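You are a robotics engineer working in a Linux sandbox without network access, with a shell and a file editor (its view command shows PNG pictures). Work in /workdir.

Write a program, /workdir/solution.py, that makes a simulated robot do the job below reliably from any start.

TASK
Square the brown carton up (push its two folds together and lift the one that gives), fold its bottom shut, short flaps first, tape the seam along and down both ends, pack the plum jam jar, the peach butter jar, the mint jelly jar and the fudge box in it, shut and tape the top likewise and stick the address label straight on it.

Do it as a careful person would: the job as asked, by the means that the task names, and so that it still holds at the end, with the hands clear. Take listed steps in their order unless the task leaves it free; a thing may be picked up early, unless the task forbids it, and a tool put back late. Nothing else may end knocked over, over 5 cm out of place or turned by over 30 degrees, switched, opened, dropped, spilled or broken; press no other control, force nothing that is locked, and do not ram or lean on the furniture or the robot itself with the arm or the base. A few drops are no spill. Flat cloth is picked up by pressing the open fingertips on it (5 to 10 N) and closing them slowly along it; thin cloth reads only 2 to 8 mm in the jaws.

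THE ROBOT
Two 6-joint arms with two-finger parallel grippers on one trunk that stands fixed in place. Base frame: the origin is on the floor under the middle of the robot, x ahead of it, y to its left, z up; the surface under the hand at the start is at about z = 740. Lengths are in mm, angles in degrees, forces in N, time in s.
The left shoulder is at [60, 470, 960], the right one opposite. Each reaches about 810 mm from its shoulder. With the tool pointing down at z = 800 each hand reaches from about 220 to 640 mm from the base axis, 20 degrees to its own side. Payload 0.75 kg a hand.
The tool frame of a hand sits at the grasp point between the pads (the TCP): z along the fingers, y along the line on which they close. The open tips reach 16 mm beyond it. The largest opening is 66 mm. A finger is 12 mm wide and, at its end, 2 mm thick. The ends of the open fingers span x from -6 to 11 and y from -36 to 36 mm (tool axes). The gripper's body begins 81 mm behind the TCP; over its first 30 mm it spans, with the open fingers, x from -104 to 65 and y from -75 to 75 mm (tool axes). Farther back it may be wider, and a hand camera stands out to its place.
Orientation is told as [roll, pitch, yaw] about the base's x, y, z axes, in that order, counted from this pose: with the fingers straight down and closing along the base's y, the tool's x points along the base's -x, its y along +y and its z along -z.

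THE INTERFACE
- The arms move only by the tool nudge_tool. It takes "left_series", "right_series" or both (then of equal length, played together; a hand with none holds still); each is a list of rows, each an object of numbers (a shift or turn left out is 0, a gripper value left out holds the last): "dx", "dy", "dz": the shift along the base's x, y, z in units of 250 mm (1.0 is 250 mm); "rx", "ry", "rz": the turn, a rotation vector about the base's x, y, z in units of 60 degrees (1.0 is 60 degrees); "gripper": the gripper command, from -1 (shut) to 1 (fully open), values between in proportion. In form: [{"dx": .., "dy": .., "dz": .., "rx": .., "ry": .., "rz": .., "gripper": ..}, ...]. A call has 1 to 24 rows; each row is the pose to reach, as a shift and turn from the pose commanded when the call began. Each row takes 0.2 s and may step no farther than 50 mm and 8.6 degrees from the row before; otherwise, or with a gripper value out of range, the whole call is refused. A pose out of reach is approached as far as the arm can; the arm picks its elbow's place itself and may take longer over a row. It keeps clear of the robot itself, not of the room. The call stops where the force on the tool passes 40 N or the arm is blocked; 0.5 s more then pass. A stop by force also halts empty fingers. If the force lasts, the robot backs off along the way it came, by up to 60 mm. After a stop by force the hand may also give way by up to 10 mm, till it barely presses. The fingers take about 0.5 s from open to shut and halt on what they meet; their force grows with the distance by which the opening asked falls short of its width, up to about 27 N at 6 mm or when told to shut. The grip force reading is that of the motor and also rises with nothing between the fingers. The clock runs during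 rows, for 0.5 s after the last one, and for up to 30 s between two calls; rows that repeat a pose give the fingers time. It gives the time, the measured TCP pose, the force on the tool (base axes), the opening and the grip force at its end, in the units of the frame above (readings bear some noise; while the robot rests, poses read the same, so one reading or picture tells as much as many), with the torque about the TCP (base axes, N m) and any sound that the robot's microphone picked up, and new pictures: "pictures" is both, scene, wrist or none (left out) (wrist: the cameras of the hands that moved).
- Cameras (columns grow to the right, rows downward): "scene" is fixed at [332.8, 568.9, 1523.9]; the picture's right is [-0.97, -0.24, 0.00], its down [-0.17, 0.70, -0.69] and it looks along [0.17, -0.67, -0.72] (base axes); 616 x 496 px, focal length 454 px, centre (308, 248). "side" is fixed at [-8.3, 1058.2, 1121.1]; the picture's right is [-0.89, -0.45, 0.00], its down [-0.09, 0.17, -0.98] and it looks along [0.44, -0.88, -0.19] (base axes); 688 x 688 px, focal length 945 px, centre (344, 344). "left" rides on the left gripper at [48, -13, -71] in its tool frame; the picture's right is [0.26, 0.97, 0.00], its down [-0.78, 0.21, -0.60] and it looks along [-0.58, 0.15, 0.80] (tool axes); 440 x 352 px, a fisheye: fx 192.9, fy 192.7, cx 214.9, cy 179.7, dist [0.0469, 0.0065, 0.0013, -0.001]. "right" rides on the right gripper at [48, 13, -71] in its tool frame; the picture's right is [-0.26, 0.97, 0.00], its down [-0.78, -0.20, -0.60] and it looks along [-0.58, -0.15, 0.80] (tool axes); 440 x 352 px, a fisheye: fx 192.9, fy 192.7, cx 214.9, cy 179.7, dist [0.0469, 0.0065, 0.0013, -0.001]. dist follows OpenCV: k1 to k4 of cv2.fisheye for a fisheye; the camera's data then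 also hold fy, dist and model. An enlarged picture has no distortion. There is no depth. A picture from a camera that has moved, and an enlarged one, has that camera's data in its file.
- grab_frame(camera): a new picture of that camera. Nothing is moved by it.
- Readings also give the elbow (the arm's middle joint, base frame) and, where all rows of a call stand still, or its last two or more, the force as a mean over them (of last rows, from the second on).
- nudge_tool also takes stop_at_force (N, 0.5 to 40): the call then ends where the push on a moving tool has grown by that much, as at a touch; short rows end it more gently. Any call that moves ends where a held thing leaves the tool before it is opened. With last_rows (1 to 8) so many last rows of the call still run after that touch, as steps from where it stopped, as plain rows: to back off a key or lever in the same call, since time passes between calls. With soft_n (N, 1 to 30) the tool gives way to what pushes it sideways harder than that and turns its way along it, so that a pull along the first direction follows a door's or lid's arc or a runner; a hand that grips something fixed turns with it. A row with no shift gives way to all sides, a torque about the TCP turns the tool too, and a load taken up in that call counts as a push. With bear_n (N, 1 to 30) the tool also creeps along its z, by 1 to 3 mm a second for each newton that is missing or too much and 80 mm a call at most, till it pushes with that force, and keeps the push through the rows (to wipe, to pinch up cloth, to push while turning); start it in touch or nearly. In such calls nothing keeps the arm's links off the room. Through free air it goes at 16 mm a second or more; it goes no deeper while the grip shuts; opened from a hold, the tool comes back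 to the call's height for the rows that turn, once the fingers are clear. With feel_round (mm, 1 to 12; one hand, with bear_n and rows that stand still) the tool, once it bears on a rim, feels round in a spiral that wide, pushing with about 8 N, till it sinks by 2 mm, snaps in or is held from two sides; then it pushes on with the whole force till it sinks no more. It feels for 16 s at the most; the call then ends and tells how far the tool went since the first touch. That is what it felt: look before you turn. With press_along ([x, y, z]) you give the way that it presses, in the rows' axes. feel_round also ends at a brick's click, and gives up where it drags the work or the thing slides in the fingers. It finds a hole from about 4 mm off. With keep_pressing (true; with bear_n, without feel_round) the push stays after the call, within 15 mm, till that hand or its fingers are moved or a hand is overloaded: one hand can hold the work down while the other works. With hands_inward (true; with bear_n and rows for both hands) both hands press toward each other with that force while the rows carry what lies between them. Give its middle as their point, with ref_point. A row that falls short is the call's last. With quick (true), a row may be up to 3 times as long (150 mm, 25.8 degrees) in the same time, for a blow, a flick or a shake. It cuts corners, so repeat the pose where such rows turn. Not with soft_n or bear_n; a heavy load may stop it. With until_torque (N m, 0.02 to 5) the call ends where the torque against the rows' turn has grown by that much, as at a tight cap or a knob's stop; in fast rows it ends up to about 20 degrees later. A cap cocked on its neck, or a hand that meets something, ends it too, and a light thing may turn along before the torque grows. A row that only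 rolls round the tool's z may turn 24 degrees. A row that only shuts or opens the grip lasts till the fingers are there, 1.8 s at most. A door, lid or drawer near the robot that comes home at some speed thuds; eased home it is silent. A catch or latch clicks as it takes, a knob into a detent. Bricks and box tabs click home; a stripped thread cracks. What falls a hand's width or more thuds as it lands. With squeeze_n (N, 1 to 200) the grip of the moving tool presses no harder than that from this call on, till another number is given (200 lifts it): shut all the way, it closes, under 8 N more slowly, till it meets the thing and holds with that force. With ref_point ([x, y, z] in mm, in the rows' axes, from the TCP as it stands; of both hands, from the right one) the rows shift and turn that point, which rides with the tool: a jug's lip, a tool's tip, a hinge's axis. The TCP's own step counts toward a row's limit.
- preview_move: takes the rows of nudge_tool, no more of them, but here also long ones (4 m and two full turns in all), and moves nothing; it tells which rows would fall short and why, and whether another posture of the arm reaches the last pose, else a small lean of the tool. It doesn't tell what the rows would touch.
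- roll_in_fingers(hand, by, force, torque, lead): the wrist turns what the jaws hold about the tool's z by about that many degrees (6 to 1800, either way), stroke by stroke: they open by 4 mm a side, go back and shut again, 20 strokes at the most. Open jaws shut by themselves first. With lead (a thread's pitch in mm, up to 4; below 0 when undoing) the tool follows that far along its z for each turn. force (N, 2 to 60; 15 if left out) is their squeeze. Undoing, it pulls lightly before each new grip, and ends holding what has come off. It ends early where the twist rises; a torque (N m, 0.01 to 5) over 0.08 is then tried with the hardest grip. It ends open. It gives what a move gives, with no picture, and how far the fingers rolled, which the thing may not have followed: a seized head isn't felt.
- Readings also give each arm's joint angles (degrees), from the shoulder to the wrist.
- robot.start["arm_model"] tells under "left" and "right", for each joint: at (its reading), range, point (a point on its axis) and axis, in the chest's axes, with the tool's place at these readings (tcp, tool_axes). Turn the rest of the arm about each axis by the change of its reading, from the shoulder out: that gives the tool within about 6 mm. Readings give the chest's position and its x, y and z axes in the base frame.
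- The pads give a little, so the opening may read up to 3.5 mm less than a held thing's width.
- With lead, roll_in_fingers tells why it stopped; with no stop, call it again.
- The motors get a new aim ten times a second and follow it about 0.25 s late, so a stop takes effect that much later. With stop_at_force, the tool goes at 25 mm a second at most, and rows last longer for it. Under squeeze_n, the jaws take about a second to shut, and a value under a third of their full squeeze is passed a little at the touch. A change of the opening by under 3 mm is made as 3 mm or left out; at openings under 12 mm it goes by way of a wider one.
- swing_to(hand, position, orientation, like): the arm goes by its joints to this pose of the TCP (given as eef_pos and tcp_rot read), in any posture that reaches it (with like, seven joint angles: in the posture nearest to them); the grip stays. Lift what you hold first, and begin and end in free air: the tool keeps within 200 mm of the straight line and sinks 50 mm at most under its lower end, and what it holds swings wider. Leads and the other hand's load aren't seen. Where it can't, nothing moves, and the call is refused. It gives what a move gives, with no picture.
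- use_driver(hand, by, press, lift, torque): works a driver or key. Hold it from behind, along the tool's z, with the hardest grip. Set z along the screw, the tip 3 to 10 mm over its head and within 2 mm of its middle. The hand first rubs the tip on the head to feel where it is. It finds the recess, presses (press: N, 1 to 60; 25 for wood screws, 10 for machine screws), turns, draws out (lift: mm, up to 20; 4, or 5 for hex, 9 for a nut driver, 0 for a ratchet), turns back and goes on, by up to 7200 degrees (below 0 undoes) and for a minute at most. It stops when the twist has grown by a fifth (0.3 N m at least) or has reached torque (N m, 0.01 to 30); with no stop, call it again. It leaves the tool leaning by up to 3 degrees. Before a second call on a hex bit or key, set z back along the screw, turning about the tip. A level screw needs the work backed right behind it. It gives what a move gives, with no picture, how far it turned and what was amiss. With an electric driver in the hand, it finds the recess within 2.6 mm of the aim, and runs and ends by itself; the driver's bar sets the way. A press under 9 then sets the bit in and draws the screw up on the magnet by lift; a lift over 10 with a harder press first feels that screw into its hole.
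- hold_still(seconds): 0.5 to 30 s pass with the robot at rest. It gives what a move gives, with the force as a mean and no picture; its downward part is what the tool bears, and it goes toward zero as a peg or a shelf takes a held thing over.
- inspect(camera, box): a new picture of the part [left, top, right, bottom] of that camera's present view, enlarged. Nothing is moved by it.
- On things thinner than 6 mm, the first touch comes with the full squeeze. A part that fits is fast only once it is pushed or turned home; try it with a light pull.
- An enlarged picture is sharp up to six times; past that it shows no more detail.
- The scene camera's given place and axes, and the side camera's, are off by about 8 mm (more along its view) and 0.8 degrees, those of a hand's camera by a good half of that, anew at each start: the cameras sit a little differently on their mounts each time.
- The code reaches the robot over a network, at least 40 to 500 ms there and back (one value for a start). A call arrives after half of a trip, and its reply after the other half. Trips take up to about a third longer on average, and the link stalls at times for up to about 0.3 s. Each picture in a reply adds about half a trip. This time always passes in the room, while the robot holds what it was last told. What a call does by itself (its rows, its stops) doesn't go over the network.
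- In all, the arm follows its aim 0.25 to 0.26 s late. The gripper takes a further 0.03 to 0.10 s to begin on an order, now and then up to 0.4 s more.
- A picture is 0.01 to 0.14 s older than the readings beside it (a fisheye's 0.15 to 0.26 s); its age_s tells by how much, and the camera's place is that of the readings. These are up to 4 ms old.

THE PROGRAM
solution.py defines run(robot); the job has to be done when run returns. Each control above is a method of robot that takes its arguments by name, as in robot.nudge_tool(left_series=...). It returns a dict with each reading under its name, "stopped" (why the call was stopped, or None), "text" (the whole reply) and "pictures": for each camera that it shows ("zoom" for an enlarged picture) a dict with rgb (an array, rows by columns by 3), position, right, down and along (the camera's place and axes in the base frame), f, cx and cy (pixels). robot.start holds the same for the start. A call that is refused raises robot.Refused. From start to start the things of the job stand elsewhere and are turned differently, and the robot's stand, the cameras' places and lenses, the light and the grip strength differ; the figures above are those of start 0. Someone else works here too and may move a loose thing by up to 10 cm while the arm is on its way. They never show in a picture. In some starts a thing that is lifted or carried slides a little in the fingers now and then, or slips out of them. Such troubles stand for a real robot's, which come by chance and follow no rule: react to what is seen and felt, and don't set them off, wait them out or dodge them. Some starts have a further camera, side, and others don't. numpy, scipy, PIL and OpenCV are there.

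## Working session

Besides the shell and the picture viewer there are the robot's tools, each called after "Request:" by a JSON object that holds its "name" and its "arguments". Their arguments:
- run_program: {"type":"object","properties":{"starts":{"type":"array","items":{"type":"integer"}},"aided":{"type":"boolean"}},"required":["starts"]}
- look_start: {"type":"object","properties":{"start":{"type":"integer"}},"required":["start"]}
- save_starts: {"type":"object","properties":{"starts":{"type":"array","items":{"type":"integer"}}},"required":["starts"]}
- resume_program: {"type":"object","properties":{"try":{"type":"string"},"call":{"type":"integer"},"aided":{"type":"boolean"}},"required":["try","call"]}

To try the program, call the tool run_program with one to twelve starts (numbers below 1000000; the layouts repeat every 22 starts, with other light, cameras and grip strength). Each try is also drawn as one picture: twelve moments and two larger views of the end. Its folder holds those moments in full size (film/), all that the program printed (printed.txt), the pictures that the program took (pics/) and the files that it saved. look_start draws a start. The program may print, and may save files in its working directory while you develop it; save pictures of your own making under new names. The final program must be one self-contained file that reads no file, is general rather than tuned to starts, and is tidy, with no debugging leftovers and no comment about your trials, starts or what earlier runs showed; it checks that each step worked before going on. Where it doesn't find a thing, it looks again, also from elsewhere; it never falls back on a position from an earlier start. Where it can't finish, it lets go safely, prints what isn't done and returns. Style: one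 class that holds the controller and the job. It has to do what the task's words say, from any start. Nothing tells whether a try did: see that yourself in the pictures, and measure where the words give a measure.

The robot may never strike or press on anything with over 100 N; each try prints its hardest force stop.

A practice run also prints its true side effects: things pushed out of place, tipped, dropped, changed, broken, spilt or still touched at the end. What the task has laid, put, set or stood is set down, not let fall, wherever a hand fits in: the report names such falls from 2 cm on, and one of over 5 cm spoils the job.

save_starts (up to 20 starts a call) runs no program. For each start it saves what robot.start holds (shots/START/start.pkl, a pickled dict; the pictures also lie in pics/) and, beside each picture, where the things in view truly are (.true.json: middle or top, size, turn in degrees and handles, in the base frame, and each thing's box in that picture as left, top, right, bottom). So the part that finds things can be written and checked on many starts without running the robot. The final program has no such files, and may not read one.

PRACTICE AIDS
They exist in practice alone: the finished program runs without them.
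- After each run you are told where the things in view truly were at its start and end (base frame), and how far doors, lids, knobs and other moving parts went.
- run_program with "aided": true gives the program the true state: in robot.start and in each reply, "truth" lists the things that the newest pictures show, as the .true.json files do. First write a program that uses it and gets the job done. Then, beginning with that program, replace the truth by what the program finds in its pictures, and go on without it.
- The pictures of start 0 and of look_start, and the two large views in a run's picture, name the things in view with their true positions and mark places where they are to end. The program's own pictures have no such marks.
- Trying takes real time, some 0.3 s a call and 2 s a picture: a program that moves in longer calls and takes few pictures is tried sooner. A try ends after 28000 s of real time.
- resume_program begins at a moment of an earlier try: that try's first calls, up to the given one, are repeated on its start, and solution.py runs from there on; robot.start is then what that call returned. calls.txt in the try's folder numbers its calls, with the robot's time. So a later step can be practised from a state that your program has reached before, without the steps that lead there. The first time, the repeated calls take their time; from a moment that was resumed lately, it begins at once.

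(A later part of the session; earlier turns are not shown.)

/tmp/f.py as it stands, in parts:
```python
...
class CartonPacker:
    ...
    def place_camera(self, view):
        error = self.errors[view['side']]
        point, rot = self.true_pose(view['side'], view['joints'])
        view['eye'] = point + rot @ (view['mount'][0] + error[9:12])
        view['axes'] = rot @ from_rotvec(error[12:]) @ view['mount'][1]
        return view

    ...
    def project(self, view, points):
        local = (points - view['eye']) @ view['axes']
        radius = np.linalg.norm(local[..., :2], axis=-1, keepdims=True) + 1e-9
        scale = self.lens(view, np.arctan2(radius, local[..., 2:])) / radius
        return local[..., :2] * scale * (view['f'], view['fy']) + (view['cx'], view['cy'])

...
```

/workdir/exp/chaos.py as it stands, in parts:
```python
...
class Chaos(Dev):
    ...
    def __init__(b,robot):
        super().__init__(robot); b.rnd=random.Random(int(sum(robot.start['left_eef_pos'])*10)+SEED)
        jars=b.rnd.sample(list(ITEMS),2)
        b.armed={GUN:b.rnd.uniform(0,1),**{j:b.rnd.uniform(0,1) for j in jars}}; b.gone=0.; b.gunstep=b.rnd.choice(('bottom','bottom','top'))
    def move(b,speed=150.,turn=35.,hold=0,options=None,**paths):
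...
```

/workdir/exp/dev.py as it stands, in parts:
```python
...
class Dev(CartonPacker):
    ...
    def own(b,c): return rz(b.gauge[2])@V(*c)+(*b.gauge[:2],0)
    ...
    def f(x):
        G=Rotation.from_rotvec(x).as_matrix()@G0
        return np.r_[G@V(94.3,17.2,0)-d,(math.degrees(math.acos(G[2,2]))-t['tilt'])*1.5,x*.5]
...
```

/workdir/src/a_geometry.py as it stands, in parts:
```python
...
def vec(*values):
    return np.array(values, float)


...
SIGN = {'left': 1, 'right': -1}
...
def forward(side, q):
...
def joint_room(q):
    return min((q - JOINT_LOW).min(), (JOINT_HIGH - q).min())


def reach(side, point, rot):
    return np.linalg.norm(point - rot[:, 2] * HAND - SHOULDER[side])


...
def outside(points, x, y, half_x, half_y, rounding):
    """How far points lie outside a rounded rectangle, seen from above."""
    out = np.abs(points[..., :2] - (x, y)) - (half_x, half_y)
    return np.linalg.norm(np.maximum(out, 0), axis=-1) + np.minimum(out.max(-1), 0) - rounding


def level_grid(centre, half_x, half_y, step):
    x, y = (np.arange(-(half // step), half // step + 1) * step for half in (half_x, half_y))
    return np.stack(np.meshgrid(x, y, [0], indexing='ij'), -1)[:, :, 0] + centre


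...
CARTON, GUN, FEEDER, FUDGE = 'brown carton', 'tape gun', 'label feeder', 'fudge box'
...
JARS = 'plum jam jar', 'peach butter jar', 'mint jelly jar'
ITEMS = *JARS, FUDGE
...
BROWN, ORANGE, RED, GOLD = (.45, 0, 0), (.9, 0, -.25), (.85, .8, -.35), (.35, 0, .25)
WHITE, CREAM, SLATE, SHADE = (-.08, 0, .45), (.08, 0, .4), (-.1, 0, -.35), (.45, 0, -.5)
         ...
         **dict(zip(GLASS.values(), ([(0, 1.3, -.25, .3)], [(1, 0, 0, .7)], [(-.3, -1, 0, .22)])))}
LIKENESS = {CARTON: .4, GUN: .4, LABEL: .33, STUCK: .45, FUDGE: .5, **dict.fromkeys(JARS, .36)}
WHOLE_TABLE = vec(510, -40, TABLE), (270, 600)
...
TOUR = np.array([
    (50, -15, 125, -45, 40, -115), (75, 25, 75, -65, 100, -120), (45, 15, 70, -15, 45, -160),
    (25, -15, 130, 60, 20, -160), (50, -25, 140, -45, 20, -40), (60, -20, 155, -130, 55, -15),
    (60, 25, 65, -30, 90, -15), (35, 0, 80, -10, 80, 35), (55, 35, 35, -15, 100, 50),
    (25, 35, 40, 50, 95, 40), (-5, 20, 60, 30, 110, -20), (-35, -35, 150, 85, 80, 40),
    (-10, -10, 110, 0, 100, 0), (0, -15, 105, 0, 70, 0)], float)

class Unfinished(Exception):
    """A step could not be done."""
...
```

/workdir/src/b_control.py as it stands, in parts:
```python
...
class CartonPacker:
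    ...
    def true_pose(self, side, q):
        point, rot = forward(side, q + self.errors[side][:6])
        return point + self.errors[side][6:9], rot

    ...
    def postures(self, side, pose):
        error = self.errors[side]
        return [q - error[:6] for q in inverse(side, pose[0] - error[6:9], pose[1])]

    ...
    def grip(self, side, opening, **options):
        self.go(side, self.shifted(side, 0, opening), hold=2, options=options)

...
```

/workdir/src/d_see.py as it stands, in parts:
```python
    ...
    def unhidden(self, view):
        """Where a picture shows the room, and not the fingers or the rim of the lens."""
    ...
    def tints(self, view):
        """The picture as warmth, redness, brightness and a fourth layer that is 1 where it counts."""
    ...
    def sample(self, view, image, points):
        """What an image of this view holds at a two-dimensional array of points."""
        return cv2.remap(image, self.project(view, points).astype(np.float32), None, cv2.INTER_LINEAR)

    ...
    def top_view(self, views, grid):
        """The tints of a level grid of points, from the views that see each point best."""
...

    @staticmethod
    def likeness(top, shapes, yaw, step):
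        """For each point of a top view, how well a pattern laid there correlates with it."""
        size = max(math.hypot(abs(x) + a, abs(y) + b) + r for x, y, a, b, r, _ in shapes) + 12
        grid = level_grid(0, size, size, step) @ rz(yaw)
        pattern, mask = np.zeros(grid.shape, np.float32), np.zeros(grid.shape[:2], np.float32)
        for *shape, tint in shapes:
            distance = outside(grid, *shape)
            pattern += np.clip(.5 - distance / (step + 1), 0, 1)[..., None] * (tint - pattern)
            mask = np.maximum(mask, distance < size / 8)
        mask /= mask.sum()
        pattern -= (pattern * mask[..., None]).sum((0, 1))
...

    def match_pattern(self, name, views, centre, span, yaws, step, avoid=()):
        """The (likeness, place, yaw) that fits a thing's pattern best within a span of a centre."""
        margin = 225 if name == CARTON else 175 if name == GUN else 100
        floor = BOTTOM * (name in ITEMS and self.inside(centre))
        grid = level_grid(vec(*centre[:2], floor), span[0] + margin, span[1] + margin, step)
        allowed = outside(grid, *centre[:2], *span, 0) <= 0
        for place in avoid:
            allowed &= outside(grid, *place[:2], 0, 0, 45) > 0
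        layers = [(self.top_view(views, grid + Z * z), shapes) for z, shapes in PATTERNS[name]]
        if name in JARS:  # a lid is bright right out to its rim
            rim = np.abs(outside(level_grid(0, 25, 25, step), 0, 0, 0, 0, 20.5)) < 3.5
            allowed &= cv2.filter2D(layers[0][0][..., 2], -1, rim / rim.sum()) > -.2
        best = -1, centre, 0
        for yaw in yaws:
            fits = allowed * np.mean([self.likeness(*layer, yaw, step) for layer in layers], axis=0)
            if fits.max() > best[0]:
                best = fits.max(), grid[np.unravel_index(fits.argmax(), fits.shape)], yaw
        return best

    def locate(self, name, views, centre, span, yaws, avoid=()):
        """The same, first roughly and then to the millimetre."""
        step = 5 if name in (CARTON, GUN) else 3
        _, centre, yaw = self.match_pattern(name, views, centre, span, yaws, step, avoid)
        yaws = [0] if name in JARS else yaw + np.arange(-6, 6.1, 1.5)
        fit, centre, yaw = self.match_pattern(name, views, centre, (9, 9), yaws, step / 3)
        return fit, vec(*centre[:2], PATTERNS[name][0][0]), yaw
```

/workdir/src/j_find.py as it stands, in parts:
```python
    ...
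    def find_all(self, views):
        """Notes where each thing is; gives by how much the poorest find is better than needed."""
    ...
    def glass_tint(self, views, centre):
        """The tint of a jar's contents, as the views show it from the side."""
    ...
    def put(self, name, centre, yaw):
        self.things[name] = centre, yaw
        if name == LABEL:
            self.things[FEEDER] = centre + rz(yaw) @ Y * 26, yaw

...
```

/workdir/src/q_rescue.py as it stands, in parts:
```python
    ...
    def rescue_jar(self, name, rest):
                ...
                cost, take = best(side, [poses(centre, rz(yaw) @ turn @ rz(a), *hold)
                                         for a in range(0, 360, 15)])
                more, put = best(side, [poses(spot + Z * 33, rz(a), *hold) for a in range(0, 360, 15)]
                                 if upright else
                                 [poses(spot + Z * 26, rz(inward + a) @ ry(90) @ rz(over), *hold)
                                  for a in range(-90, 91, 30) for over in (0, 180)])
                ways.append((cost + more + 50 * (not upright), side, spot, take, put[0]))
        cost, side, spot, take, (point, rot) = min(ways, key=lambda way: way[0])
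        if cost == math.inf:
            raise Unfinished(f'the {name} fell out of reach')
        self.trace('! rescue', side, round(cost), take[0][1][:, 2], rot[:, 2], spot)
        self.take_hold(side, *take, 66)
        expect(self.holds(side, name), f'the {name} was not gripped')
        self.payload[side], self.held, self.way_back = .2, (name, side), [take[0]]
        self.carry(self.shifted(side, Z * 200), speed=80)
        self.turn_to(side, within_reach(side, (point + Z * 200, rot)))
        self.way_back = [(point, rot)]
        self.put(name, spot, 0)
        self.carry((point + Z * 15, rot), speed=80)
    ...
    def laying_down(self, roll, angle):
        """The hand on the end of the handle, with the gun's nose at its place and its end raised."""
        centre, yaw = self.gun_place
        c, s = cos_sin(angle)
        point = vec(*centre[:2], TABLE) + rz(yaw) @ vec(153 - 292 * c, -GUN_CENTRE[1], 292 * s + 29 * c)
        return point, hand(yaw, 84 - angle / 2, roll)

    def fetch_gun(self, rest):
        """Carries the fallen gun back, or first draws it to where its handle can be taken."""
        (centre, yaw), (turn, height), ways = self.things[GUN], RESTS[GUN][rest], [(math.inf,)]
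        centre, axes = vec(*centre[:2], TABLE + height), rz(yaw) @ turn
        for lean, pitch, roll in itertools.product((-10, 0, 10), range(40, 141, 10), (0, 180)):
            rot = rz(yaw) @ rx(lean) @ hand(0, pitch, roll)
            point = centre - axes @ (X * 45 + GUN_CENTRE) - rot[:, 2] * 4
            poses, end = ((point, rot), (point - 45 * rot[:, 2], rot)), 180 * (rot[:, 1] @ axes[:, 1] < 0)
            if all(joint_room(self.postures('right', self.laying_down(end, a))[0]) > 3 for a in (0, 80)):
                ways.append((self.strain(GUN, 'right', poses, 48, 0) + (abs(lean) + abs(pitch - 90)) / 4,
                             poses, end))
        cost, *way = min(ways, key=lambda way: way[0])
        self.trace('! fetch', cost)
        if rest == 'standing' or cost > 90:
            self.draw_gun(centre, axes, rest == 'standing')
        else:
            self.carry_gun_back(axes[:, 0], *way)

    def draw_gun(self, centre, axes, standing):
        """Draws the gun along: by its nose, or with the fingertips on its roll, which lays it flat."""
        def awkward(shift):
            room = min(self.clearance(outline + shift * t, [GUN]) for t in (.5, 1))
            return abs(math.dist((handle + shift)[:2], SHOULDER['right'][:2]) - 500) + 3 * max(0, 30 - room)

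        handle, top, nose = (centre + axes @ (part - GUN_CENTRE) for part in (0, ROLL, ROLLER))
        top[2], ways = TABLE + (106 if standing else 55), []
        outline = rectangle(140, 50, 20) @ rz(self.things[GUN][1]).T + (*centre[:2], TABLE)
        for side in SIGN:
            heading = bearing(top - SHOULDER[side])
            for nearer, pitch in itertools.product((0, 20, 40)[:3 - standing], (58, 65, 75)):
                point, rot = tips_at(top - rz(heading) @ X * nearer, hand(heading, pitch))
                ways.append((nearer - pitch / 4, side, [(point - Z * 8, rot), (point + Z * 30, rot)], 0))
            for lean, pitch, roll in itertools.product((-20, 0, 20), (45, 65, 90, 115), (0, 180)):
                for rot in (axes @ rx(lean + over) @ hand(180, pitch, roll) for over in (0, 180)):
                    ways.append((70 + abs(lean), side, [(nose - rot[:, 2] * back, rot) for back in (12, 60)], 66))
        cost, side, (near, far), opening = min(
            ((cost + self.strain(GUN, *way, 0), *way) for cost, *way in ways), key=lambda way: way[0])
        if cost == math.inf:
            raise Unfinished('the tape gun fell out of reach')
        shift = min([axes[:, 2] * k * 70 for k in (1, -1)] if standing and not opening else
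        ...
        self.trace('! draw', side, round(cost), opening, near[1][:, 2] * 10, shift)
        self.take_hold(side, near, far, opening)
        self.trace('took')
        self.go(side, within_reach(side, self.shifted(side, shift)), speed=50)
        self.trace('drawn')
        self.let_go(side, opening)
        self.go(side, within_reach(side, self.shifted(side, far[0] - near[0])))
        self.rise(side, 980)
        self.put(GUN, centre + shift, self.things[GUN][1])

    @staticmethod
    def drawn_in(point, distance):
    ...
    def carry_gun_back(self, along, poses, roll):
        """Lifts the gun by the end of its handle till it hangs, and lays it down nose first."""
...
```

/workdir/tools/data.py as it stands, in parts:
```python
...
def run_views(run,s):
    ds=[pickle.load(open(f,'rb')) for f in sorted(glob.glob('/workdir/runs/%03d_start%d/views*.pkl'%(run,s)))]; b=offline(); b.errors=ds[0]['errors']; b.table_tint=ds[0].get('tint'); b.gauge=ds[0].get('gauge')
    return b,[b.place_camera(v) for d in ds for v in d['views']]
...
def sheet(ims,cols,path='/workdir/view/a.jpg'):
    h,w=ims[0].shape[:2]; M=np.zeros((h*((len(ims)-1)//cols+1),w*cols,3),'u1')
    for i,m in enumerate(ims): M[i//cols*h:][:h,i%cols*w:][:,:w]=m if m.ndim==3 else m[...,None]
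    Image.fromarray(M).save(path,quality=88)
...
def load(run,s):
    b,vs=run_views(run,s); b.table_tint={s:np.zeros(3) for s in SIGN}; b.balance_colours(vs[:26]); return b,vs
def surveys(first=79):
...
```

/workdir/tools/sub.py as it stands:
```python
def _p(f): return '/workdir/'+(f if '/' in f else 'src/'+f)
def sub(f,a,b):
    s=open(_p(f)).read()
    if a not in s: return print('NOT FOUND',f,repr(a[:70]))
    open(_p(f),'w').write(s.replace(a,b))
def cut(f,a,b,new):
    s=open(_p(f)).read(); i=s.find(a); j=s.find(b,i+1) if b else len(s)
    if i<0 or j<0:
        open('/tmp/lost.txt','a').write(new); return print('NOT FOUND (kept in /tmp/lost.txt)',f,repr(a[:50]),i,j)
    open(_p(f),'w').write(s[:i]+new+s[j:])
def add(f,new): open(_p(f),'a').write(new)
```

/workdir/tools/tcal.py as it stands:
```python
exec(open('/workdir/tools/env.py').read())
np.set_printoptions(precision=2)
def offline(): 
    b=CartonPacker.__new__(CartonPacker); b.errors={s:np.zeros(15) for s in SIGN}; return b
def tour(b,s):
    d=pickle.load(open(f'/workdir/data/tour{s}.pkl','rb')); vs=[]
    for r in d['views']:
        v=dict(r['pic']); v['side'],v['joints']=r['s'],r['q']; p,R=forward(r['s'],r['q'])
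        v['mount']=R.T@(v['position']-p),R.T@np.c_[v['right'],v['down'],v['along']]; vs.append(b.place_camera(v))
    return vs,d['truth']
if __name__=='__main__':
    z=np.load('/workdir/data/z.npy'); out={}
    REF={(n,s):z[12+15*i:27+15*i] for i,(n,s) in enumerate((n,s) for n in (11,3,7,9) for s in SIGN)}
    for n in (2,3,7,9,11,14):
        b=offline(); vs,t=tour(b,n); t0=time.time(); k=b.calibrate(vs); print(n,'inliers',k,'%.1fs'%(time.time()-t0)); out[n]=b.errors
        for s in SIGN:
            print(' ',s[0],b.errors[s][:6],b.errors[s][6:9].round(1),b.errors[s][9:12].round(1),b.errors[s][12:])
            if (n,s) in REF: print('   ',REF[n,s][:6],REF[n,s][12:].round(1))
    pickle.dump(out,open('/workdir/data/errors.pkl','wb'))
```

```bash
cd /workdir && cat tools/env.py tools/data.py | head -50; python3 - <<'P'
exec(open('/workdir/tools/env.py').read()); exec(open('/workdir/tools/data.py').read())
b,views=run_views(106,204)
c=vec(279,447,790); ims=[]
for v in views[:28]:
    if v['side']!='left': continue
    p=b.project(v,c); d=(c-v['eye'])@v['axes'][:,2]
    if d>0 and 0<p[0]<440 and 0<p[1]<352:
        im=v['rgb'].copy(); cv2.circle(im,tuple(p.astype(int)),25,(255,0,255),1); ims.append(cv2.resize(im,(330,264)))
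print(len(ims))
ims=(ims+[ims[0]*0]*8)[:6]
cv2.imwrite('/workdir/view/a.jpg',np.vstack([np.hstack(ims[:3]),np.hstack(ims[3:])])[...,::-1])
P
```

```text
import glob
exec(''.join(open(f).read() for f in sorted(glob.glob('/workdir/src/[a-y]_*.py')))+'\nST=None\n'+open('/workdir/exp/dev.py').read())
import sys; sys.path.insert(0,'/workdir/tools')
exec(open('/workdir/tools/tcal.py').read().split("if __name__")[0]); from summ import truth as shot_truth
from PIL import Image
def run_views(run,s):
    ds=[pickle.load(open(f,'rb')) for f in sorted(glob.glob('/workdir/runs/%03d_start%d/views*.pkl'%(run,s)))]; b=offline(); b.errors=ds[0]['errors']; b.table_tint=ds[0].get('tint'); b.gauge=ds[0].get('gauge')
    return b,[b.place_camera(v) for d in ds for v in d['views']]
def tours():
    E=pickle.load(open('/workdir/data/errors.pkl','rb'))
    for n in (2,3,14):
        b=offline(); b.errors=E[n]; vs,t=tour(b,n); yield n,b,vs,{**shot_truth(n),**t}
    for f in sorted(glob.glob('/workdir/runs/*/views.pkl')):
        r,s=f.split('/')[3].split('_start'); b,vs=run_views(int(r),int(s)); vs=[v for v in vs if v['by']=='survey'][:26]
        if vs and int(s) not in tours.seen:
            tours.seen.add(int(s)); t=dict(shot_truth(int(s)%22)) if int(s)<22 else {}
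            for v in vs: t.update(v['truth'])
            yield int(s),b,vs,t
tours.seen={2,3,14}
def sheet(ims,cols,path='/workdir/view/a.jpg'):
    h,w=ims[0].shape[:2]; M=np.zeros((h*((len(ims)-1)//cols+1),w*cols,3),'u1')
    for i,m in enumerate(ims): M[i//cols*h:][:h,i%cols*w:][:,:w]=m if m.ndim==3 else m[...,None]
    Image.fromarray(M).save(path,quality=88)
def draw(b,v,solids,col,im=None):
    im=v['rgb'].copy() if im is None else im
    for _,c in solids:
        n=len(c); prs=[(i,j) for i in range(n) for j in range(i) if (n==8 and bin(i^j).count('1')==1) or (n==4 and i^j!=3) or (n>8 and i-j==2)]
        for i,j in prs: cv2.polylines(im,[(b.project(v,np.linspace(c[i],c[j],9))*16).astype(np.int32)],False,col,1,cv2.LINE_AA,4)
    return im
def load(run,s):
    b,vs=run_views(run,s); b.table_tint={s:np.zeros(3) for s in SIGN}; b.balance_colours(vs[:26]); return b,vs
def surveys(first=79):
    for f in sorted(glob.glob('/workdir/runs/*/views.pkl')):
        r,s=map(int,f.split('/')[3].split('_start'))
        if r<first: continue
        b,al=run_views(r,s); vs=[v for v in al if v['step']=='survey' and v['by'] in('tour','survey')][:28 if r>=84 else 26]
        t={}
        for v in vs: t.update(v['truth'])
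        if len(vs)<20 or not all(j in t for j in JARS): continue
        b.table_tint={k:np.zeros(3) for k in SIGN}; b.balance_colours(vs)
        if b.gauge is None: b.gauge=vec(0,0,0)
        yield (r,s),b,vs,t,al
7
```

View /workdir/view/a.jpg

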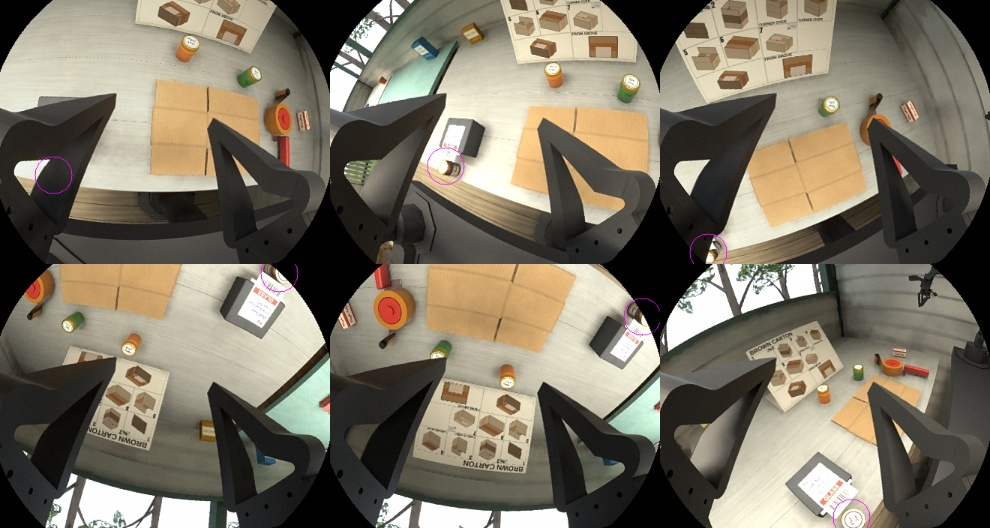

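```bash
cd /workdir && cat > /tmp/c.py <<'P'
exec(open('/workdir/tools/env.py').read()); exec(open('/workdir/tools/data.py').read())
b,views=run_views(106,204); b.errors={s:np.zeros(15) for s in SIGN}
G=level_grid(vec(510,-20,806),250,600,40)
def cover(side,q):
    v=dict([x for x in views if x['side']==side][0],joints=vec(*q)); v.pop('tints',None); b.place_camera(v)
    m=cv2.erode(b.unhidden(v),np.ones((25,25)),borderValue=0); ray=v['eye']-G
    return (b.sample(v,m,G)>.99)*(1e5*ray[...,2]/np.linalg.norm(ray,axis=2)**3)
def show(C):
    for r in C[::-2]: print(' '.join('%2d'%min(99,10*x) for x in r[::-2]))
C=np.max([cover(s,q) for s in SIGN for q in TOUR],axis=0); show(C)
best=[]
for q in itertools.product((-20,0,20),(-15,0,15),(75,90,105),(0,),(70,90,110),(-150,-110,-70,70,110,150)):
    p,r=forward('left',vec(*q))
    if p[2]<960 or p[0]<260: continue
    best.append((np.minimum(np.max([C]+[cover(s,q) for s in SIGN],axis=0),1.3).sum(),q,p))
best.sort(key=lambda x:-x[0]); print(np.minimum(C,1.3).sum(),*best[:4],sep='\n')
show(np.max([C]+[cover(s,best[0][1]) for s in SIGN],axis=0))
P
python3 /tmp/c.py
```

```text
 2  2  2  2  2  2  3  3  3  3  2  2  2  2  2  1
 2  3  3  3  3  3  3  4  4  3  3  3  3  3  3  2
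 5  5  4  5  5  5  4  5  5  5  5  5  4  4  5  4
 6  7  7  6  7  8  7  6  6  7  9  5  6  7  6  5
 7  8  8  7 11 10 10  8  8 10 12  6  7  8  7  6
 8  9  7  7 15 11 11  5  5 11 13 10  7  8  9  7
 9 10  9  7  9  9 11  4 10  8 11  9  8 10 10  0
264.88831613459723
(np.float64(304.18086934647647), (0, 15, 75, 0, 70, 150), array([ 563.41,  470.  , 1046.79]))
(np.float64(304.0728738171075), (0, 0, 105, 0, 70, -150), array([426.65, 470.  , 983.48]))
(np.float64(303.82532354566604), (0, 15, 90, 0, 90, -70), array([433.2 , 470.  , 963.91]))
(np.float64(303.40995416199144), (20, 15, 90, 0, 90, -70), array([410.69, 342.36, 963.91]))
 5  6  6  5  2  2  3  3  3  3  2  5  6  6  6  5
 7  8  8  7  5  3  3  4  4  3  4  6  7  8  7  6
 5  9  9  7  5  5  4  5  5  5  5  6  8  9  8  4
 7  8  7  7  7  8  7  6  6  7  9  6  6  8  8  5
 7  8  8  7 11 10 10  8  8 10 12  6  7  8  7  6
 8  9  7  7 15 11 11  5  5 11 13 10  7  8  9  7
 9 10  9  7  9  9 11  4 10  8 11  9  8 10 10  2
```

```bash
cd /workdir && python3 - <<'P'
s=open('/tmp/c.py').read().replace("level_grid(vec(510,-20,806),250,600,40)","level_grid(vec(340,0,806),100,620,20)").replace("1.3",".7").replace("C[::-2]","C[::-3]").replace("r[::-2]","r[::-3]")
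exec(s)
P
```

```text
 6  7  8  8  7  6 10 10  9  7  7  8  9  9 11  6  7  8  8  7  6
 7  8  9  7  7  6 14 11 11 11  5  8 11 11 12 14  6  7  7  9  8
 0  9 10  8  8  6 16 13 11 11  4  5 11 11 14 10  5  8  8 10  9
 0 10 10 10  8  8  9  9  8 10  4  4  6  8  9  9  7  9 10 10  9
464.22326103976513
(np.float64(475.18829668344233), (0, 15, 90, 0, 110, -70), array([370.34, 470.  , 993.22]))
(np.float64(473.2902855232169), (0, 0, 90, 0, 110, -70), array([ 351.17,  470.  , 1072.41]))
(np.float64(473.2626218738905), (0, -15, 105, 0, 90, -150), array([ 339.78,  470.  , 1065.53]))
(np.float64(473.19944589689476), (0, 0, 105, 0, 90, -150), array([357.56, 470.  , 989.52]))
10 13  8  8  7  7 10 10  9  7  7  8  9  9 11  6  8  8  8 13 12
11 13 14  7 10  7 14 11 11 11  5  8 11 11 12 14  8  7  7 14 13
10 12 13 12  9  7 16 13 11 11  4  5 11 11 14 10  8 10 12 13 12
 8 10 10 10  8  8  9  9  8 10  4  4  6  8  9  9  7  9 10 10  9
```

```bash
cd /workdir && python3 - <<'P'
exec(open('/workdir/tools/env.py').read()); exec(open('/workdir/tools/data.py').read())
b,views=run_views(106,204); c=vec(279,447,806); G=level_grid(c,70,70,1); ims=[]
for i,v in enumerate(views[:28]):
    s=b.sample(v,b.tints(v),G); ray=v['eye']-c; w=1e5*ray[2]/np.linalg.norm(ray)**3
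    if s[70,70,3]>.99 and w>.15:
        im=b.sample(v,v['rgb'],G); f=b.locate(JARS[0],[v],c,(9,9),[0]); cv2.putText(im,'%d w%.1f f%.2f'%(i,w,f[0]),(2,12),0,.4,(255,0,255)); ims.append(im)
ims.append(np.clip(128+150*b.top_view(views[:28],G),0,255).astype('u1')); print(b.locate(JARS[0],views[:28],c,(9,9),[0]),b.glass_tint(views[:28],c))
sheet(ims,7)
P
```

```text
Traceback (most recent call last):
  File "<stdin>", line 6, in <module>
  File "<string>", line 750, in locate
  File "<string>", line 731, in match_pattern
  File "<string>", line 560, in inside
AttributeError: 'CartonPacker' object has no attribute 'shape'
```

View /workdir/view/a.jpg

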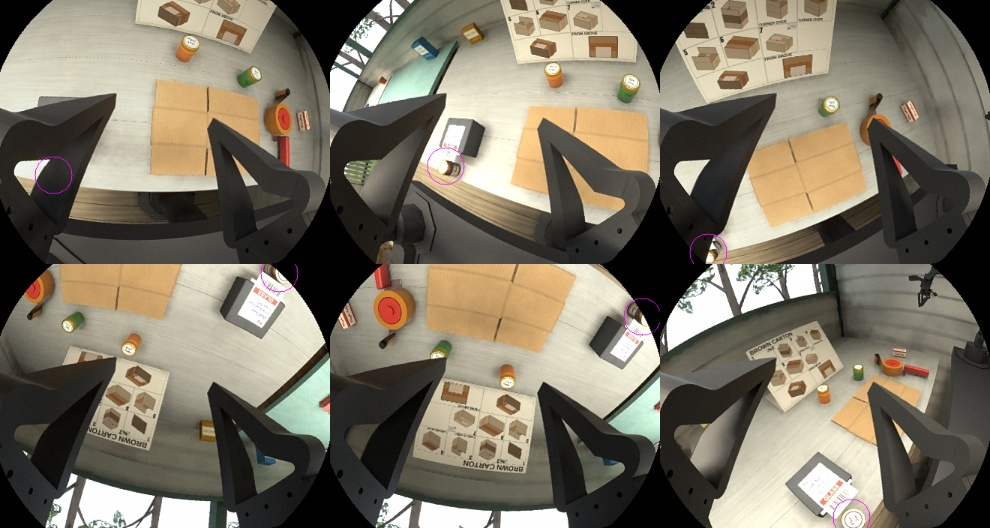

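```bash
cd /workdir && grep -n "def offline" -A3 tools/tcal.py | cut -c1-200; sed -i "s/b=offline(); b.errors=ds\[0\]\['errors'\];/b=offline(); b.shape='flat'; b.things={}; b.errors=ds[0]['errors'];/" tools/data.py; python3 - <<'P'
exec(open('/workdir/tools/env.py').read()); exec(open('/workdir/tools/data.py').read())
b,views=run_views(106,204); c=vec(279,447,806); G=level_grid(c,70,70,1); ims=[]
for i,v in enumerate(views[:28]):
    s=b.sample(v,b.tints(v),G); ray=v['eye']-c; w=1e5*ray[2]/np.linalg.norm(ray)**3
    if s[70,70,3]>.99 and w>.15:
        im=b.sample(v,v['rgb'],G); f=b.locate(JARS[0],[v],c,(9,9),[0]); cv2.putText(im,'%d w%.1f f%.2f'%(i,w,f[0]),(2,12),0,.4,(255,0,255)); ims.append(im)
ims.append(np.clip(128+150*b.top_view(views[:28],G),0,255).astype('u1')); print(b.locate(JARS[0],views[:28],c,(9,9),[0]),b.glass_tint(views[:28],c))
sheet(ims,min(7,len(ims)))
P
```

```text
3:def offline(): 
4-    b=CartonPacker.__new__(CartonPacker); b.errors={s:np.zeros(15) for s in SIGN}; return b
5-def tour(b,s):
6-    d=pickle.load(open(f'/workdir/data/tour{s}.pkl','rb')); vs=[]
(np.float32(0.34923822), array([268., 452., 806.]), 0) [ 0.2   0.09 -0.75]
```

View /workdir/view/a.jpg

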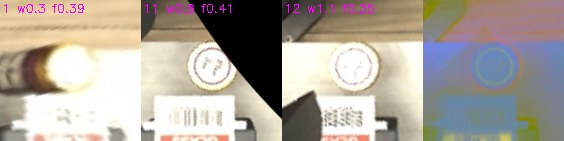

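```bash
cd /workdir && cat > /tmp/l.py <<'P'
exec(open('/workdir/tools/env.py').read()); exec(open('/workdir/tools/data.py').read())
D=[]; seen=set()
for (r,s),b,vs,t,al in surveys(84):
    if s in seen or not b.gauge.any(): continue
    seen.add(s); G=level_grid(vec(510,-40,806),370,700,3)
    d=dict(run=(r,s),top=b.top_view(vs,G).astype('f2'),jars=[Dev.own(b,t[j]['centre'])[:2] for j in JARS],close=[],fine=[])
    for c in d['jars']: d['fine'].append(b.top_view(vs,level_grid(vec(*c,806),60,60,1)).astype('f2'))
    for v in al:
        n=v.get('name')
        if n in JARS and n in v['truth'] and v['truth'][n]['tilt']<3 and v['truth'][n]['centre'][2]<776:
            v.pop('tints',None); c=Dev.own(b,v['truth'][n]['centre']); d['close'].append((n,c,b.top_view([v],level_grid(vec(*c[:2],806),60,60,1)).astype('f2')))
    D.append(d)
pickle.dump(D,open('/workdir/data/lids.pkl','wb')); print(len(D),sum(len(d['close']) for d in D))
R=np.hypot(*np.mgrid[-60:61,-60:61])
for kind,P in (('survey',[p for d in D for p in d['fine']]),('close',[p[2] for d in D for p in d['close']])):
    print(kind); P=np.array(P,'f4')
    for ch in range(3): print((100*np.array([np.median(P[:,abs(R-r)<1,ch].mean(1)) for r in range(4,37,2)])).round().astype(int))
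P
python3 /tmp/l.py
```

```text
49 320
survey
[-3 -3 -2 -2 -1  2  9 17 24 32 36 33 27 22 17 12  9]
[ 1  1  1  0  0 -1 -2 -4 -6 -9 -9 -7 -6 -5 -3 -1  0]
[ 34  30  32  38  43  41  32  23  16   5  -5 -12 -15 -14 -14 -13 -11]
close
[ 0  0  0  0  0  2  7 15 26 39 36 28 22 18 15 11  6]
[ 0  1  1  0  0  0  0  0 -3 -9 -9 -7 -5 -3 -1  0  0]
[32 29 30 37 41 42 29 17 13  1  0 -2 -3 -2  0  0  0]
```

```bash
cd /workdir && cat > /tmp/l2.py <<'P'
exec(open('/workdir/tools/env.py').read())
D=pickle.load(open('/workdir/data/lids.pkl','rb')); G=level_grid(vec(510,-40,806),370,700,3); ok=outside(G,510,-40,270,600,0)<=0
def corr(top,shapes,step,edge,floor=8):
    grid=level_grid(0,37,37,step); pat=np.zeros(grid.shape,'f4'); r=np.linalg.norm(grid,axis=2)
    for rad,t in shapes: pat+=np.clip(.5-(r-rad)/(step+1),0,1)[...,None]*(t-pat)
    m=(r<edge).astype('f4'); m/=m.sum(); pat-=(pat*m[...,None]).sum((0,1))
    pr=sum(cv2.filter2D(top[...,i],-1,pat[...,i]*m) for i in range(3)); var=(cv2.filter2D(top*top,-1,m)-cv2.filter2D(top,-1,m)**2).sum(2); ex=(pat**2*m[...,None]).sum()
    return pr/np.sqrt(ex*(np.maximum(var,0)+ex/floor))
def rings(top,step,radii,soft=.012):
    s=cv2.GaussianBlur(top,(0,0),1.2/step); dx,dy=np.gradient(s,step,axis=(0,1)); a,b,c=(dx*dx).sum(2),(dx*dy).sum(2),(dy*dy).sum(2); n=a+c+soft**2
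    g=level_grid(0,30,30,step); r=np.linalg.norm(g,axis=2)+1e-6; x,y=g[...,0]/r,g[...,1]/r
    k=sum(np.exp(-((r-q)/2.2)**2) for q in radii); k/=k.sum()
    return cv2.filter2D((a-c)/n,-1,k*(x*x-y*y))+cv2.filter2D(2*b/n,-1,k*2*x*y)
def rim(top,step):
    r=abs(np.linalg.norm(level_grid(0,25,25,step),axis=2)-20.5)<3.5; return cv2.filter2D(top[...,2],-1,r/r.sum())>-.2
OLD=[(25,vec(*GOLD)),(17,vec(*WHITE))]; NEW=[(25,vec(.42,-.1,.05)),(18,vec(0,0,.35))]
VAR={'old':lambda t,s:corr(t,OLD,s,29.6)*rim(t,s),'new':lambda t,s:corr(t,NEW,s,29.6)*rim(t,s),'in':lambda t,s:corr(t,NEW,s,24.5)*rim(t,s),
 'ring':lambda t,s:rings(t,s,(18,25))*rim(t,s),'ring25':lambda t,s:rings(t,s,(25,))*rim(t,s),
 'old+ring':lambda t,s:(corr(t,OLD,s,29.6)+rings(t,s,(18,25)))/2*rim(t,s),'in+ring':lambda t,s:(corr(t,NEW,s,24.5)+rings(t,s,(18,25)))/2*rim(t,s),
 'new+ring':lambda t,s:(corr(t,NEW,s,29.6)+rings(t,s,(18,25)))/2*rim(t,s)}
def peak(f,p):
    m=f(p.astype('f4'),1)[45:76,45:76]; i=np.unravel_index(m.argmax(),m.shape); return m.max(),math.dist(i,(15,15))
if __name__=='__main__':
  for n,f in VAR.items():
    T=np.array([peak(f,p) for d in D for p in d['fine']]); C=np.array([peak(f,p[2]) for d in D for p in d['close']]); F=[]; M=[]
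    for d in D:
        m=f(d['top'].astype('f4'),3); far=np.min([np.linalg.norm(G[...,:2]-c,axis=2) for c in d['jars']],axis=0); F.append(m[ok&(far>40)].max())
        M.append(min(m[np.linalg.norm(G[...,:2]-c,axis=2)<9].max() for c in d['jars'])-F[-1])
    P=lambda x,q:' '.join('%.2f'%v for v in np.percentile(x,q))
    print('%-9s'%n,'true',P(T[:,0],(0,3,50)),'err',P(T[:,1],(50,97,100)),'false',P(F,(50,100)),'margin',P(M,(0,5,50)),'| close',P(C[:,0],(0,2,50)),'err',P(C[:,1],(50,95,99)))
P
python3 /tmp/l2.py
```

```text
old       true 0.35 0.56 0.63 err 1.00 3.00 8.94 false 0.40 0.46 margin -0.05 0.13 0.23 | close 0.00 0.00 0.51 err 3.61 21.21 21.21
new       true 0.32 0.49 0.58 err 1.00 5.24 8.06 false 0.37 0.42 margin -0.05 0.10 0.22 | close 0.00 0.00 0.51 err 4.12 21.21 21.21
in        true 0.45 0.60 0.77 err 1.00 5.24 7.21 false 0.40 0.45 margin 0.04 0.15 0.35 | close 0.00 0.00 0.65 err 3.61 21.21 21.21
ring      true 0.77 0.80 0.88 err 1.00 3.16 6.71 false 0.45 0.57 margin 0.09 0.23 0.38 | close 0.00 0.00 0.84 err 3.16 21.21 21.21
ring25    true 0.68 0.74 0.85 err 1.41 5.28 9.06 false 0.55 0.74 margin 0.01 0.06 0.22 | close 0.00 0.00 0.81 err 3.61 21.21 21.21
old+ring  true 0.54 0.69 0.75 err 1.00 3.16 5.83 false 0.36 0.40 margin 0.14 0.31 0.36 | close 0.00 0.00 0.68 err 3.16 21.21 21.21
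in+ring   true 0.55 0.72 0.83 err 1.00 3.44 5.83 false 0.34 0.39 margin 0.13 0.31 0.46 | close 0.00 0.00 0.74 err 3.16 21.21 21.21
new+ring  true 0.50 0.66 0.73 err 1.00 3.16 6.71 false 0.34 0.38 margin 0.14 0.30 0.37 | close 0.00 0.00 0.67 err 3.38 21.21 21.21
```

```bash
cd /workdir && cat > /tmp/l3.py <<'P'
s=open('/tmp/l2.py').read().split("if __name__")
exec(s[0])
VAR={'old':VAR['old'],'old+ring':VAR['old+ring'],'norim':lambda t,s:(corr(t,OLD,s,29.6)+rings(t,s,(18,25)))/2,'norim.02':lambda t,s:(corr(t,OLD,s,29.6)+rings(t,s,(18,25),.02))/2}
for d in D: d['close']=[p for p in d['close'] if (abs(p[2][45:76,45:76]).sum(2)>0).mean()>.6]
print(sum(len(d['close']) for d in D))
exec("if __name__"+s[1])
X=np.array([[*peak(VAR['old'],p[2]),*peak(VAR['norim'],p[2])] for d in D for p in d['close']]); np.set_printoptions(precision=2); print(X[np.argsort(X[:,2])[:8]].T)
P
python3 /tmp/l3.py
```

```text
236
old       true 0.35 0.56 0.63 err 1.00 3.00 8.94 false 0.40 0.46 margin -0.05 0.13 0.23 | close 0.41 0.44 0.54 err 2.83 6.71 9.66
old+ring  true 0.54 0.69 0.75 err 1.00 3.16 5.83 false 0.36 0.40 margin 0.14 0.31 0.36 | close 0.52 0.59 0.70 err 2.24 6.32 10.01
norim     true 0.54 0.69 0.75 err 1.00 3.16 5.83 false 0.42 0.50 margin 0.03 0.20 0.31 | close 0.52 0.59 0.70 err 2.24 6.32 10.01
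norim.02  true 0.51 0.64 0.72 err 1.00 3.00 5.83 false 0.39 0.46 margin 0.03 0.20 0.30 | close 0.49 0.57 0.68 err 2.24 6.32 9.73
[[ 0.41  0.44  0.46  0.46  0.48  0.46  0.49  0.45]
 [ 9.9   3.61 12.04  9.22  5.83  5.39  9.22  6.71]
 [ 0.52  0.56  0.56  0.59  0.59  0.59  0.6   0.6 ]
 [ 9.22  2.83 12.17  8.6   5.    5.39  7.81  4.47]]
```

```bash
cd /workdir && python3 - <<'P'
exec(open('/workdir/tools/sub.py').read())
sub('d_see.py','''    def match_pattern(''','''    @staticmethod
    def roundness(top, step):
        """For each point of a top view, how well the edges round it run as those of a jar's lid."""
        dx, dy = np.gradient(cv2.GaussianBlur(top, (0, 0), 1.2 / step), step, axis=(0, 1))
        edges = ((dx + 1j * dy)**2).sum(2) / ((dx**2 + dy**2).sum(2) + .012**2)
        places = level_grid(0, 30, 30, step) @ (1, 1j, 0)
        rings = sum(np.exp(-((abs(places) - radius) / 2.2)**2) for radius in (18, 25))
        rings = rings / rings.sum() * np.exp(2j * np.angle(places))
        return cv2.filter2D(edges.real.copy(), -1, rings.real) + cv2.filter2D(edges.imag.copy(), -1, rings.imag)

    def match_pattern(''')
sub('d_see.py','''            fits = allowed * np.mean([self.likeness(*layer, yaw, step) for layer in layers], axis=0)
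''','''            fits = allowed * np.mean([self.likeness(*layer, yaw, step) for layer in layers] + more, axis=0)
''')
sub('d_see.py','''        if name in JARS:  # a lid is bright right out to its rim
''','''        more = []
        if name in JARS:  # a lid is round, and bright right out to its rim
            more = [self.roundness(layers[0][0], step)]
''')
sub('a_geometry.py','**dict.fromkeys(JARS, .36)}','**dict.fromkeys(JARS, .44)}')
sub('a_geometry.py','''    (-10, -10, 110, 0, 100, 0), (0, -15''','''    (0, 15, 90, 0, 110, -70), (-10, -10, 110, 0, 100, 0), (0, -15''')
P
grep -h "^! seen .* jar" runs/08[68]_start*/log.txt runs/106_start*/log.txt | awk '{print $6}' | sort -n | awk '{a[NR]=$1} END{print NR; for(i=1;i<=NR;i+=int(NR/20)) printf a[i]" "}'
cat > /tmp/l4.py <<'P'
exec(open('/workdir/tools/env.py').read()); exec(open('/workdir/tools/data.py').read())
np.set_printoptions(precision=2); out=[]
for r in (88,106):
  for d in sorted(glob.glob('/workdir/runs/%03d_start*'%r)):
    b,al=run_views(r,int(d.split('start')[1]))
    for v in al:
        if v['by']=='still_there' and v.get('name') in JARS and v['name'] in v['truth']:
            n=v['name']; v.pop('tints',None); c=v['things'][n][0]; f,s,_=b.locate(n,[v],c,(9,9),[0]); t=Dev.own(b,v['truth'][n]['centre'])
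            out.append((f,math.dist(s[:2],t[:2]),math.dist(c[:2],t[:2]),b.true_pose(v['side'],v['joints'])[0][2]))
o=np.array(out); o=o[o[:,2]<12]; print(len(o),o[np.argsort(o[:,0])[:8]].T,np.percentile(o[:,1],(50,95,100)))
for run in ((106,204),(90,112),(90,118)):
    b,al=run_views(*run); b.trace=print; b.find_all(al[:28]); print(b.things[JARS[0]])
P
python3 /tmp/l4.py
```

```text
309
0.0 0.28 0.3 0.31 0.45 0.48 0.48 0.48 0.48 0.49 0.5 0.51 0.53 0.53 0.55 0.56 0.57 0.59 0.6 0.61 0.64 119 [[  0.61   0.61   0.61   0.62   0.62   0.62   0.62   0.63]
 [  4.44   6.06   6.06   7.05   2.61   4.97   1.76   3.6 ]
 [  2.22   2.93   1.61   3.65   0.92   2.97   1.58   2.85]
 [838.41 839.73 837.06 837.92 836.03 839.47 836.52 839.3 ]] [2.22 6.07 7.05]
! found brow 0.72 tape 0.72 addr 0.67 fudg 0.82 plum 0.65 peac 0.83 mint 0.87
(array([275., 449., 806.]), 0)
! found brow 0.82 tape 0.75 addr 0.77 fudg 0.74 plum 0.85 peac 0.82 mint 0.89
(array([660., 218., 806.]), 0)
! found brow 0.76 tape 0.73 addr 0.72 fudg 0.74 plum 0.87 peac 0.78 mint 0.90
(array([ 625., -117.,  806.]), 0)
```

```bash
cd /workdir && python3 - <<'P'
exec(open('/workdir/tools/sub.py').read())
sub('a_geometry.py','**dict.fromkeys(JARS, .44)}','**dict.fromkeys(JARS, .46)}')
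sub('q_rescue.py','(58, 65, 75)','(66, 75)')
sub('q_rescue.py',"(point - Z * 8, rot), (point + Z * 30, rot)], 0))","(point - Z * 12, rot), (point + Z * 30, rot)], 0))")
P
for s in 201 209; do echo "= $s"; grep -A60 CHAOS runs/106_start$s/log.txt | sed '/RETRIEVED/q' | grep -v "searched\|^hold\|^\[\|limit\|^true" | sed 's/| l e[^|]*//' | cut -c1-100|head -24; done
```

```text
= 201
CHAOS tape gun [ 521. -46. 1063.] ['start_strip', 'roll_on_wall', 'roll', 'go']
! roll_on_wall:1821 ['heard: snap, thud']
! MISHAP the held thing left the tool
! fallen 0.9 flipped [ 676.1 -287. 766. ] 157.0055484568976
! fetch inf
! draw right 13 0 [ 2.4 0.9 -9.7] [ -65. -112.6 0. ]
took | r e[ 1 3 12] F[-8 -2 12] o0
drawn | r e[ 5 6 12] F[7 3 5] o0
! fallen 0.79 flipped [ 620. -340.2 766. ] -145.0237931785145
! fetch 66.19206359780908
! MISHAP the tape gun was not gripped
! fallen 0.75 flipped [ 641.3 -332.5 766. ] -144.26387657742748
! fetch 147.4668580066111
! draw right 10 0 [ 2.5 0.6 -9.7] [-125.6 -33.6 0. ]
took | r e[ 5 2 12] F[-4 -1 17] o0
drawn | r e[ 8 4 13] F[7 3 6] o0
! fallen 0.71 flipped [ 494.3 -327.2 766. ] -78.991698781438
! fetch 31.1245580130076
raised 20 | r e[ 1 2 -2] F[ 1 2 -5] o22
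raised 45 | r e[ 0 2 -4] F[ 1 0 -5] o22
raised 70 | r e[ 2 1 -3] F[ 1 0 -5] o22
hanging | r e[ 2 1 -5] F[-2 -2 -5] o22
over | r e[ 1 2 -2] F[ 1 1 -7] o22
RETRIEVED
= 209
CHAOS tape gun [ 456. -334. 952.] ['seal', 'seal', 'take_gun', 'go']
! MISHAP the held thing left the tool
! back_off:567 ["left hand out of reach, approached as far as the arm can: row 1 (row 1: the arm can
! fallen 0.73 flipped [ 661.9 -501.1 766. ] -171.8909064361518
! fetch inf
! draw right 10 0 [ 2.6 -0.1 -9.7] [ 0. 60. 0.]
took | r e[ 4 -1 12] F[-4 0 14] o0
drawn | r e[ 5 -5 7] F[-6 -2 4] o0
! fallen 0.86 flipped [ 663.7 -499. 766. ] 163.09112279344606
! fetch 73.69324893676345
! MISHAP the tape gun was not gripped
! fallen 0.85 flipped [ 694.6 -500. 766. ] 166.6892795341073
! fetch inf
! draw right 11 0 [ 2.6 -0.1 -9.7] [-91.9 91.9 0. ]
took | r e[ 4 -2 13] F[-2 1 14] o0
drawn | r e[ 8 -4 13] F[ 6 -1 6] o0
! fallen 0.94 flipped [ 607.8 -419.4 766. ] 155.1212970826864
! fetch 42.097547319122526
raised 20 | r e[ 1 0 -4] F[ 1 1 -5] o22
raised 45 | r e[ 1 2 -2] F[ 0 0 -5] o22
raised 70 | r e[ 1 -1 -3] F[ 6 1 -4] o22
hanging | r e[ 1 1 -2] F[6 2 0] o22
over | r e[ 0 -1 0] F[ 6 2 -2] o22
RETRIEVED
```

```bash
cd /workdir && python3 - <<'P'
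exec(open('/workdir/tools/sub.py').read())
sub('q_rescue.py','''        if rest == 'standing' or cost > 90:
            self.draw_gun(centre, axes, rest == 'standing')
        else:
            self.carry_gun_back(axes[:, 0], *way)
''','''        if cost > 60 and self.draw_gun(centre, axes, rest == 'standing'):
            return
        if not way:
            raise Unfinished('the tape gun fell out of reach')
        self.carry_gun_back(axes[:, 0], *way)
''')
sub('q_rescue.py','''            if all(joint_room(self.postures('right', self.laying_down(end, a))[0]) > 3 for a in (0, 80)):
''','''            if rest != 'standing' and all(
                    joint_room(self.postures('right', self.laying_down(end, a))[0]) > 3 for a in (0, 80)):
''')
sub('q_rescue.py','''        if cost == math.inf:
            raise Unfinished('the tape gun fell out of reach')
        shift =''','''        if cost == math.inf:
            return False
        shift =''')
sub('q_rescue.py','''        self.put(GUN, centre + shift, self.things[GUN][1])
''','''        self.put(GUN, centre + shift, self.things[GUN][1])
        return True
''')
sub('q_rescue.py','''"""Draws the gun along: by its nose, or with the fingertips on its roll, which lays it flat."""''','''"""Draws the gun along, if it can be reached.

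        It is taken by its nose, or by fingertips pressed on its roll, which also lays it flat.
        """''')
sub('exp/chaos.py',"b.rnd.sample(list(ITEMS),2)","b.rnd.sample(list(ITEMS),3)")
sub('exp/chaos.py',"b.rnd.choice(('bottom','bottom','top'))","'top'")
P
cat tools/dry.py | head -40; python3 tools/dry.py 2>&1 | tail -5
```

```text
# kinematic dry run of the whole job on a layout: ideal robot, ideal world
import sys,os; sys.path.insert(0,'/workdir/tools')
exec(open('/workdir/tools/env.py').read()); from summ import truth
os.chdir('/tmp')
class Dry(Dev):
    def is_bare(s,spot): return True
    def search(s,n,a): pass
    def balance_colours(s,v): pass
    def find_all(s,views):
        for n in ITEMS+(GUN,FEEDER,LABEL): x=s.truth[TN.get(n,n)]; s.things[n]=V(*x['centre']),x['yaw']
        s.things[CARTON]=carton_truth(s.truth,'flat',0); return 1
    def opening(s,a): return 3
    def __init__(s,n):
        s.truth={}; s.fresh={}; s.saved=[]; s.cams={}
        for m in range(n%22,40,22): s.truth.update(truth(m))
        s.truth.setdefault('red tape gun',dict(centre=[439,s.truth[CARTON]['centre'][1]-345,769],yaw=6))
        if FEEDER not in s.truth: s.truth[FEEDER]=dict(centre=[420,s.truth[CARTON]['centre'][1]+298,777],yaw=-90)
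        f=s.truth[FEEDER]; s.truth[LABEL]=dict(centre=V(*f['centre'][:2],815)+rz(f['yaw']+90)@V(-26,0,0),yaw=f['yaw'])
        s.reply={'stopped':None,'text':'','time':0}
        for a in SIGN: s.reply.update({a+'_joint angles':np.insert(TOUR[-1],2,0),a+'_opening':50,a+'_contact_force':[0]*3,a+'_wrist_torque':[0]*3})
        r=s.reply; CartonPacker.__init__(s,type('R',(),dict(start=r,Refused=KeyError,hold_still=0))()); s.notes=[]; s.nflat=0; s.hits={}
    def where(s): return [f.name for f in traceback.extract_stack() if f.name not in('go','move','both','shift','grip','swing','swing_joints','where','check','roll','settle','lower','press_on_top','roll_on_wall','carry','carry_over','set_down','rise','let_go','tour')][-1]
    def check(s,a,q,extra=''):
        w=[]
        if joint_room(q)<2: w.append('limit%d'%np.argmin(np.minimum(q-JOINT_LOW,JOINT_HIGH-q)))
        if abs(q[4])<8: w.append('singular')
        if shoulder_load(q,s.payload[a])>13: w.append('load')
        p,R=forward(a,q); wr=p-R[:,2]*HAND
        if np.linalg.norm(wr-SHOULDER[a])>602: w.append('far')
        o=hand_outline(a,(p,R),30)
        if ((o[:,0]<190)&(o[:,2]<845)).any(): w.append('platform')
        if wr[0]<200 and wr[2]<925 and s.where()!='survey': w.append('body')
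        if np.linalg.norm((wr-SHOULDER[a])[:2])<150 and s.where()!='survey': w.append('base')
        for n in (GUN,FEEDER)+ITEMS:
            if n in s.things and not (n==GUN and (s.payload[a]>.3 or 'gun' in s.where())) and not (n in ITEMS and s.where() in('pick','put_in','set_aside','come_to','turn_box') and (n in s.packed or n==s.cur)) and not (n==FEEDER and s.where()=='take_label'):
                c=s.clearance(o,[m for m in s.things if m!=n])
                if c<0: k=(s.where(),n[:5],[f.lineno for f in traceback.extract_stack() if f.name==s.where()][-1]); s.hits[k]=min(s.hits.get(k,0),round(c))
        for x in w:
            x='%s/%s:%s'%(s.where(),a[0],x)
            if x not in s.notes: s.notes.append(x)
  File "<string>", line 2180, in achieve
  File "<string>", line 2314, in seal
  File "<string>", line 1912, in seal
  File "<string>", line 1801, in put_gun_back
TypeError: Value after * must be an iterable, not NoneType
```

```bash
cd /workdir && sed -i "s/s.things\[CARTON\]=carton_truth(s.truth,'flat',0); return 1/s.things[CARTON]=carton_truth(s.truth,'flat',0); s.gun_home=s.gun_place=s.things[GUN]; return 1/; s/def search(s,n,a): pass/def search(s,n,a,span=0): pass/" tools/dry.py; python3 tools/dry.py 0 2 2>&1 | tail -5 | cut -c1-300; ./mk exp/chaos.py
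```

```text
0 gap 415 awkward8 peac {}
2 gap 518 turnbox {}
```

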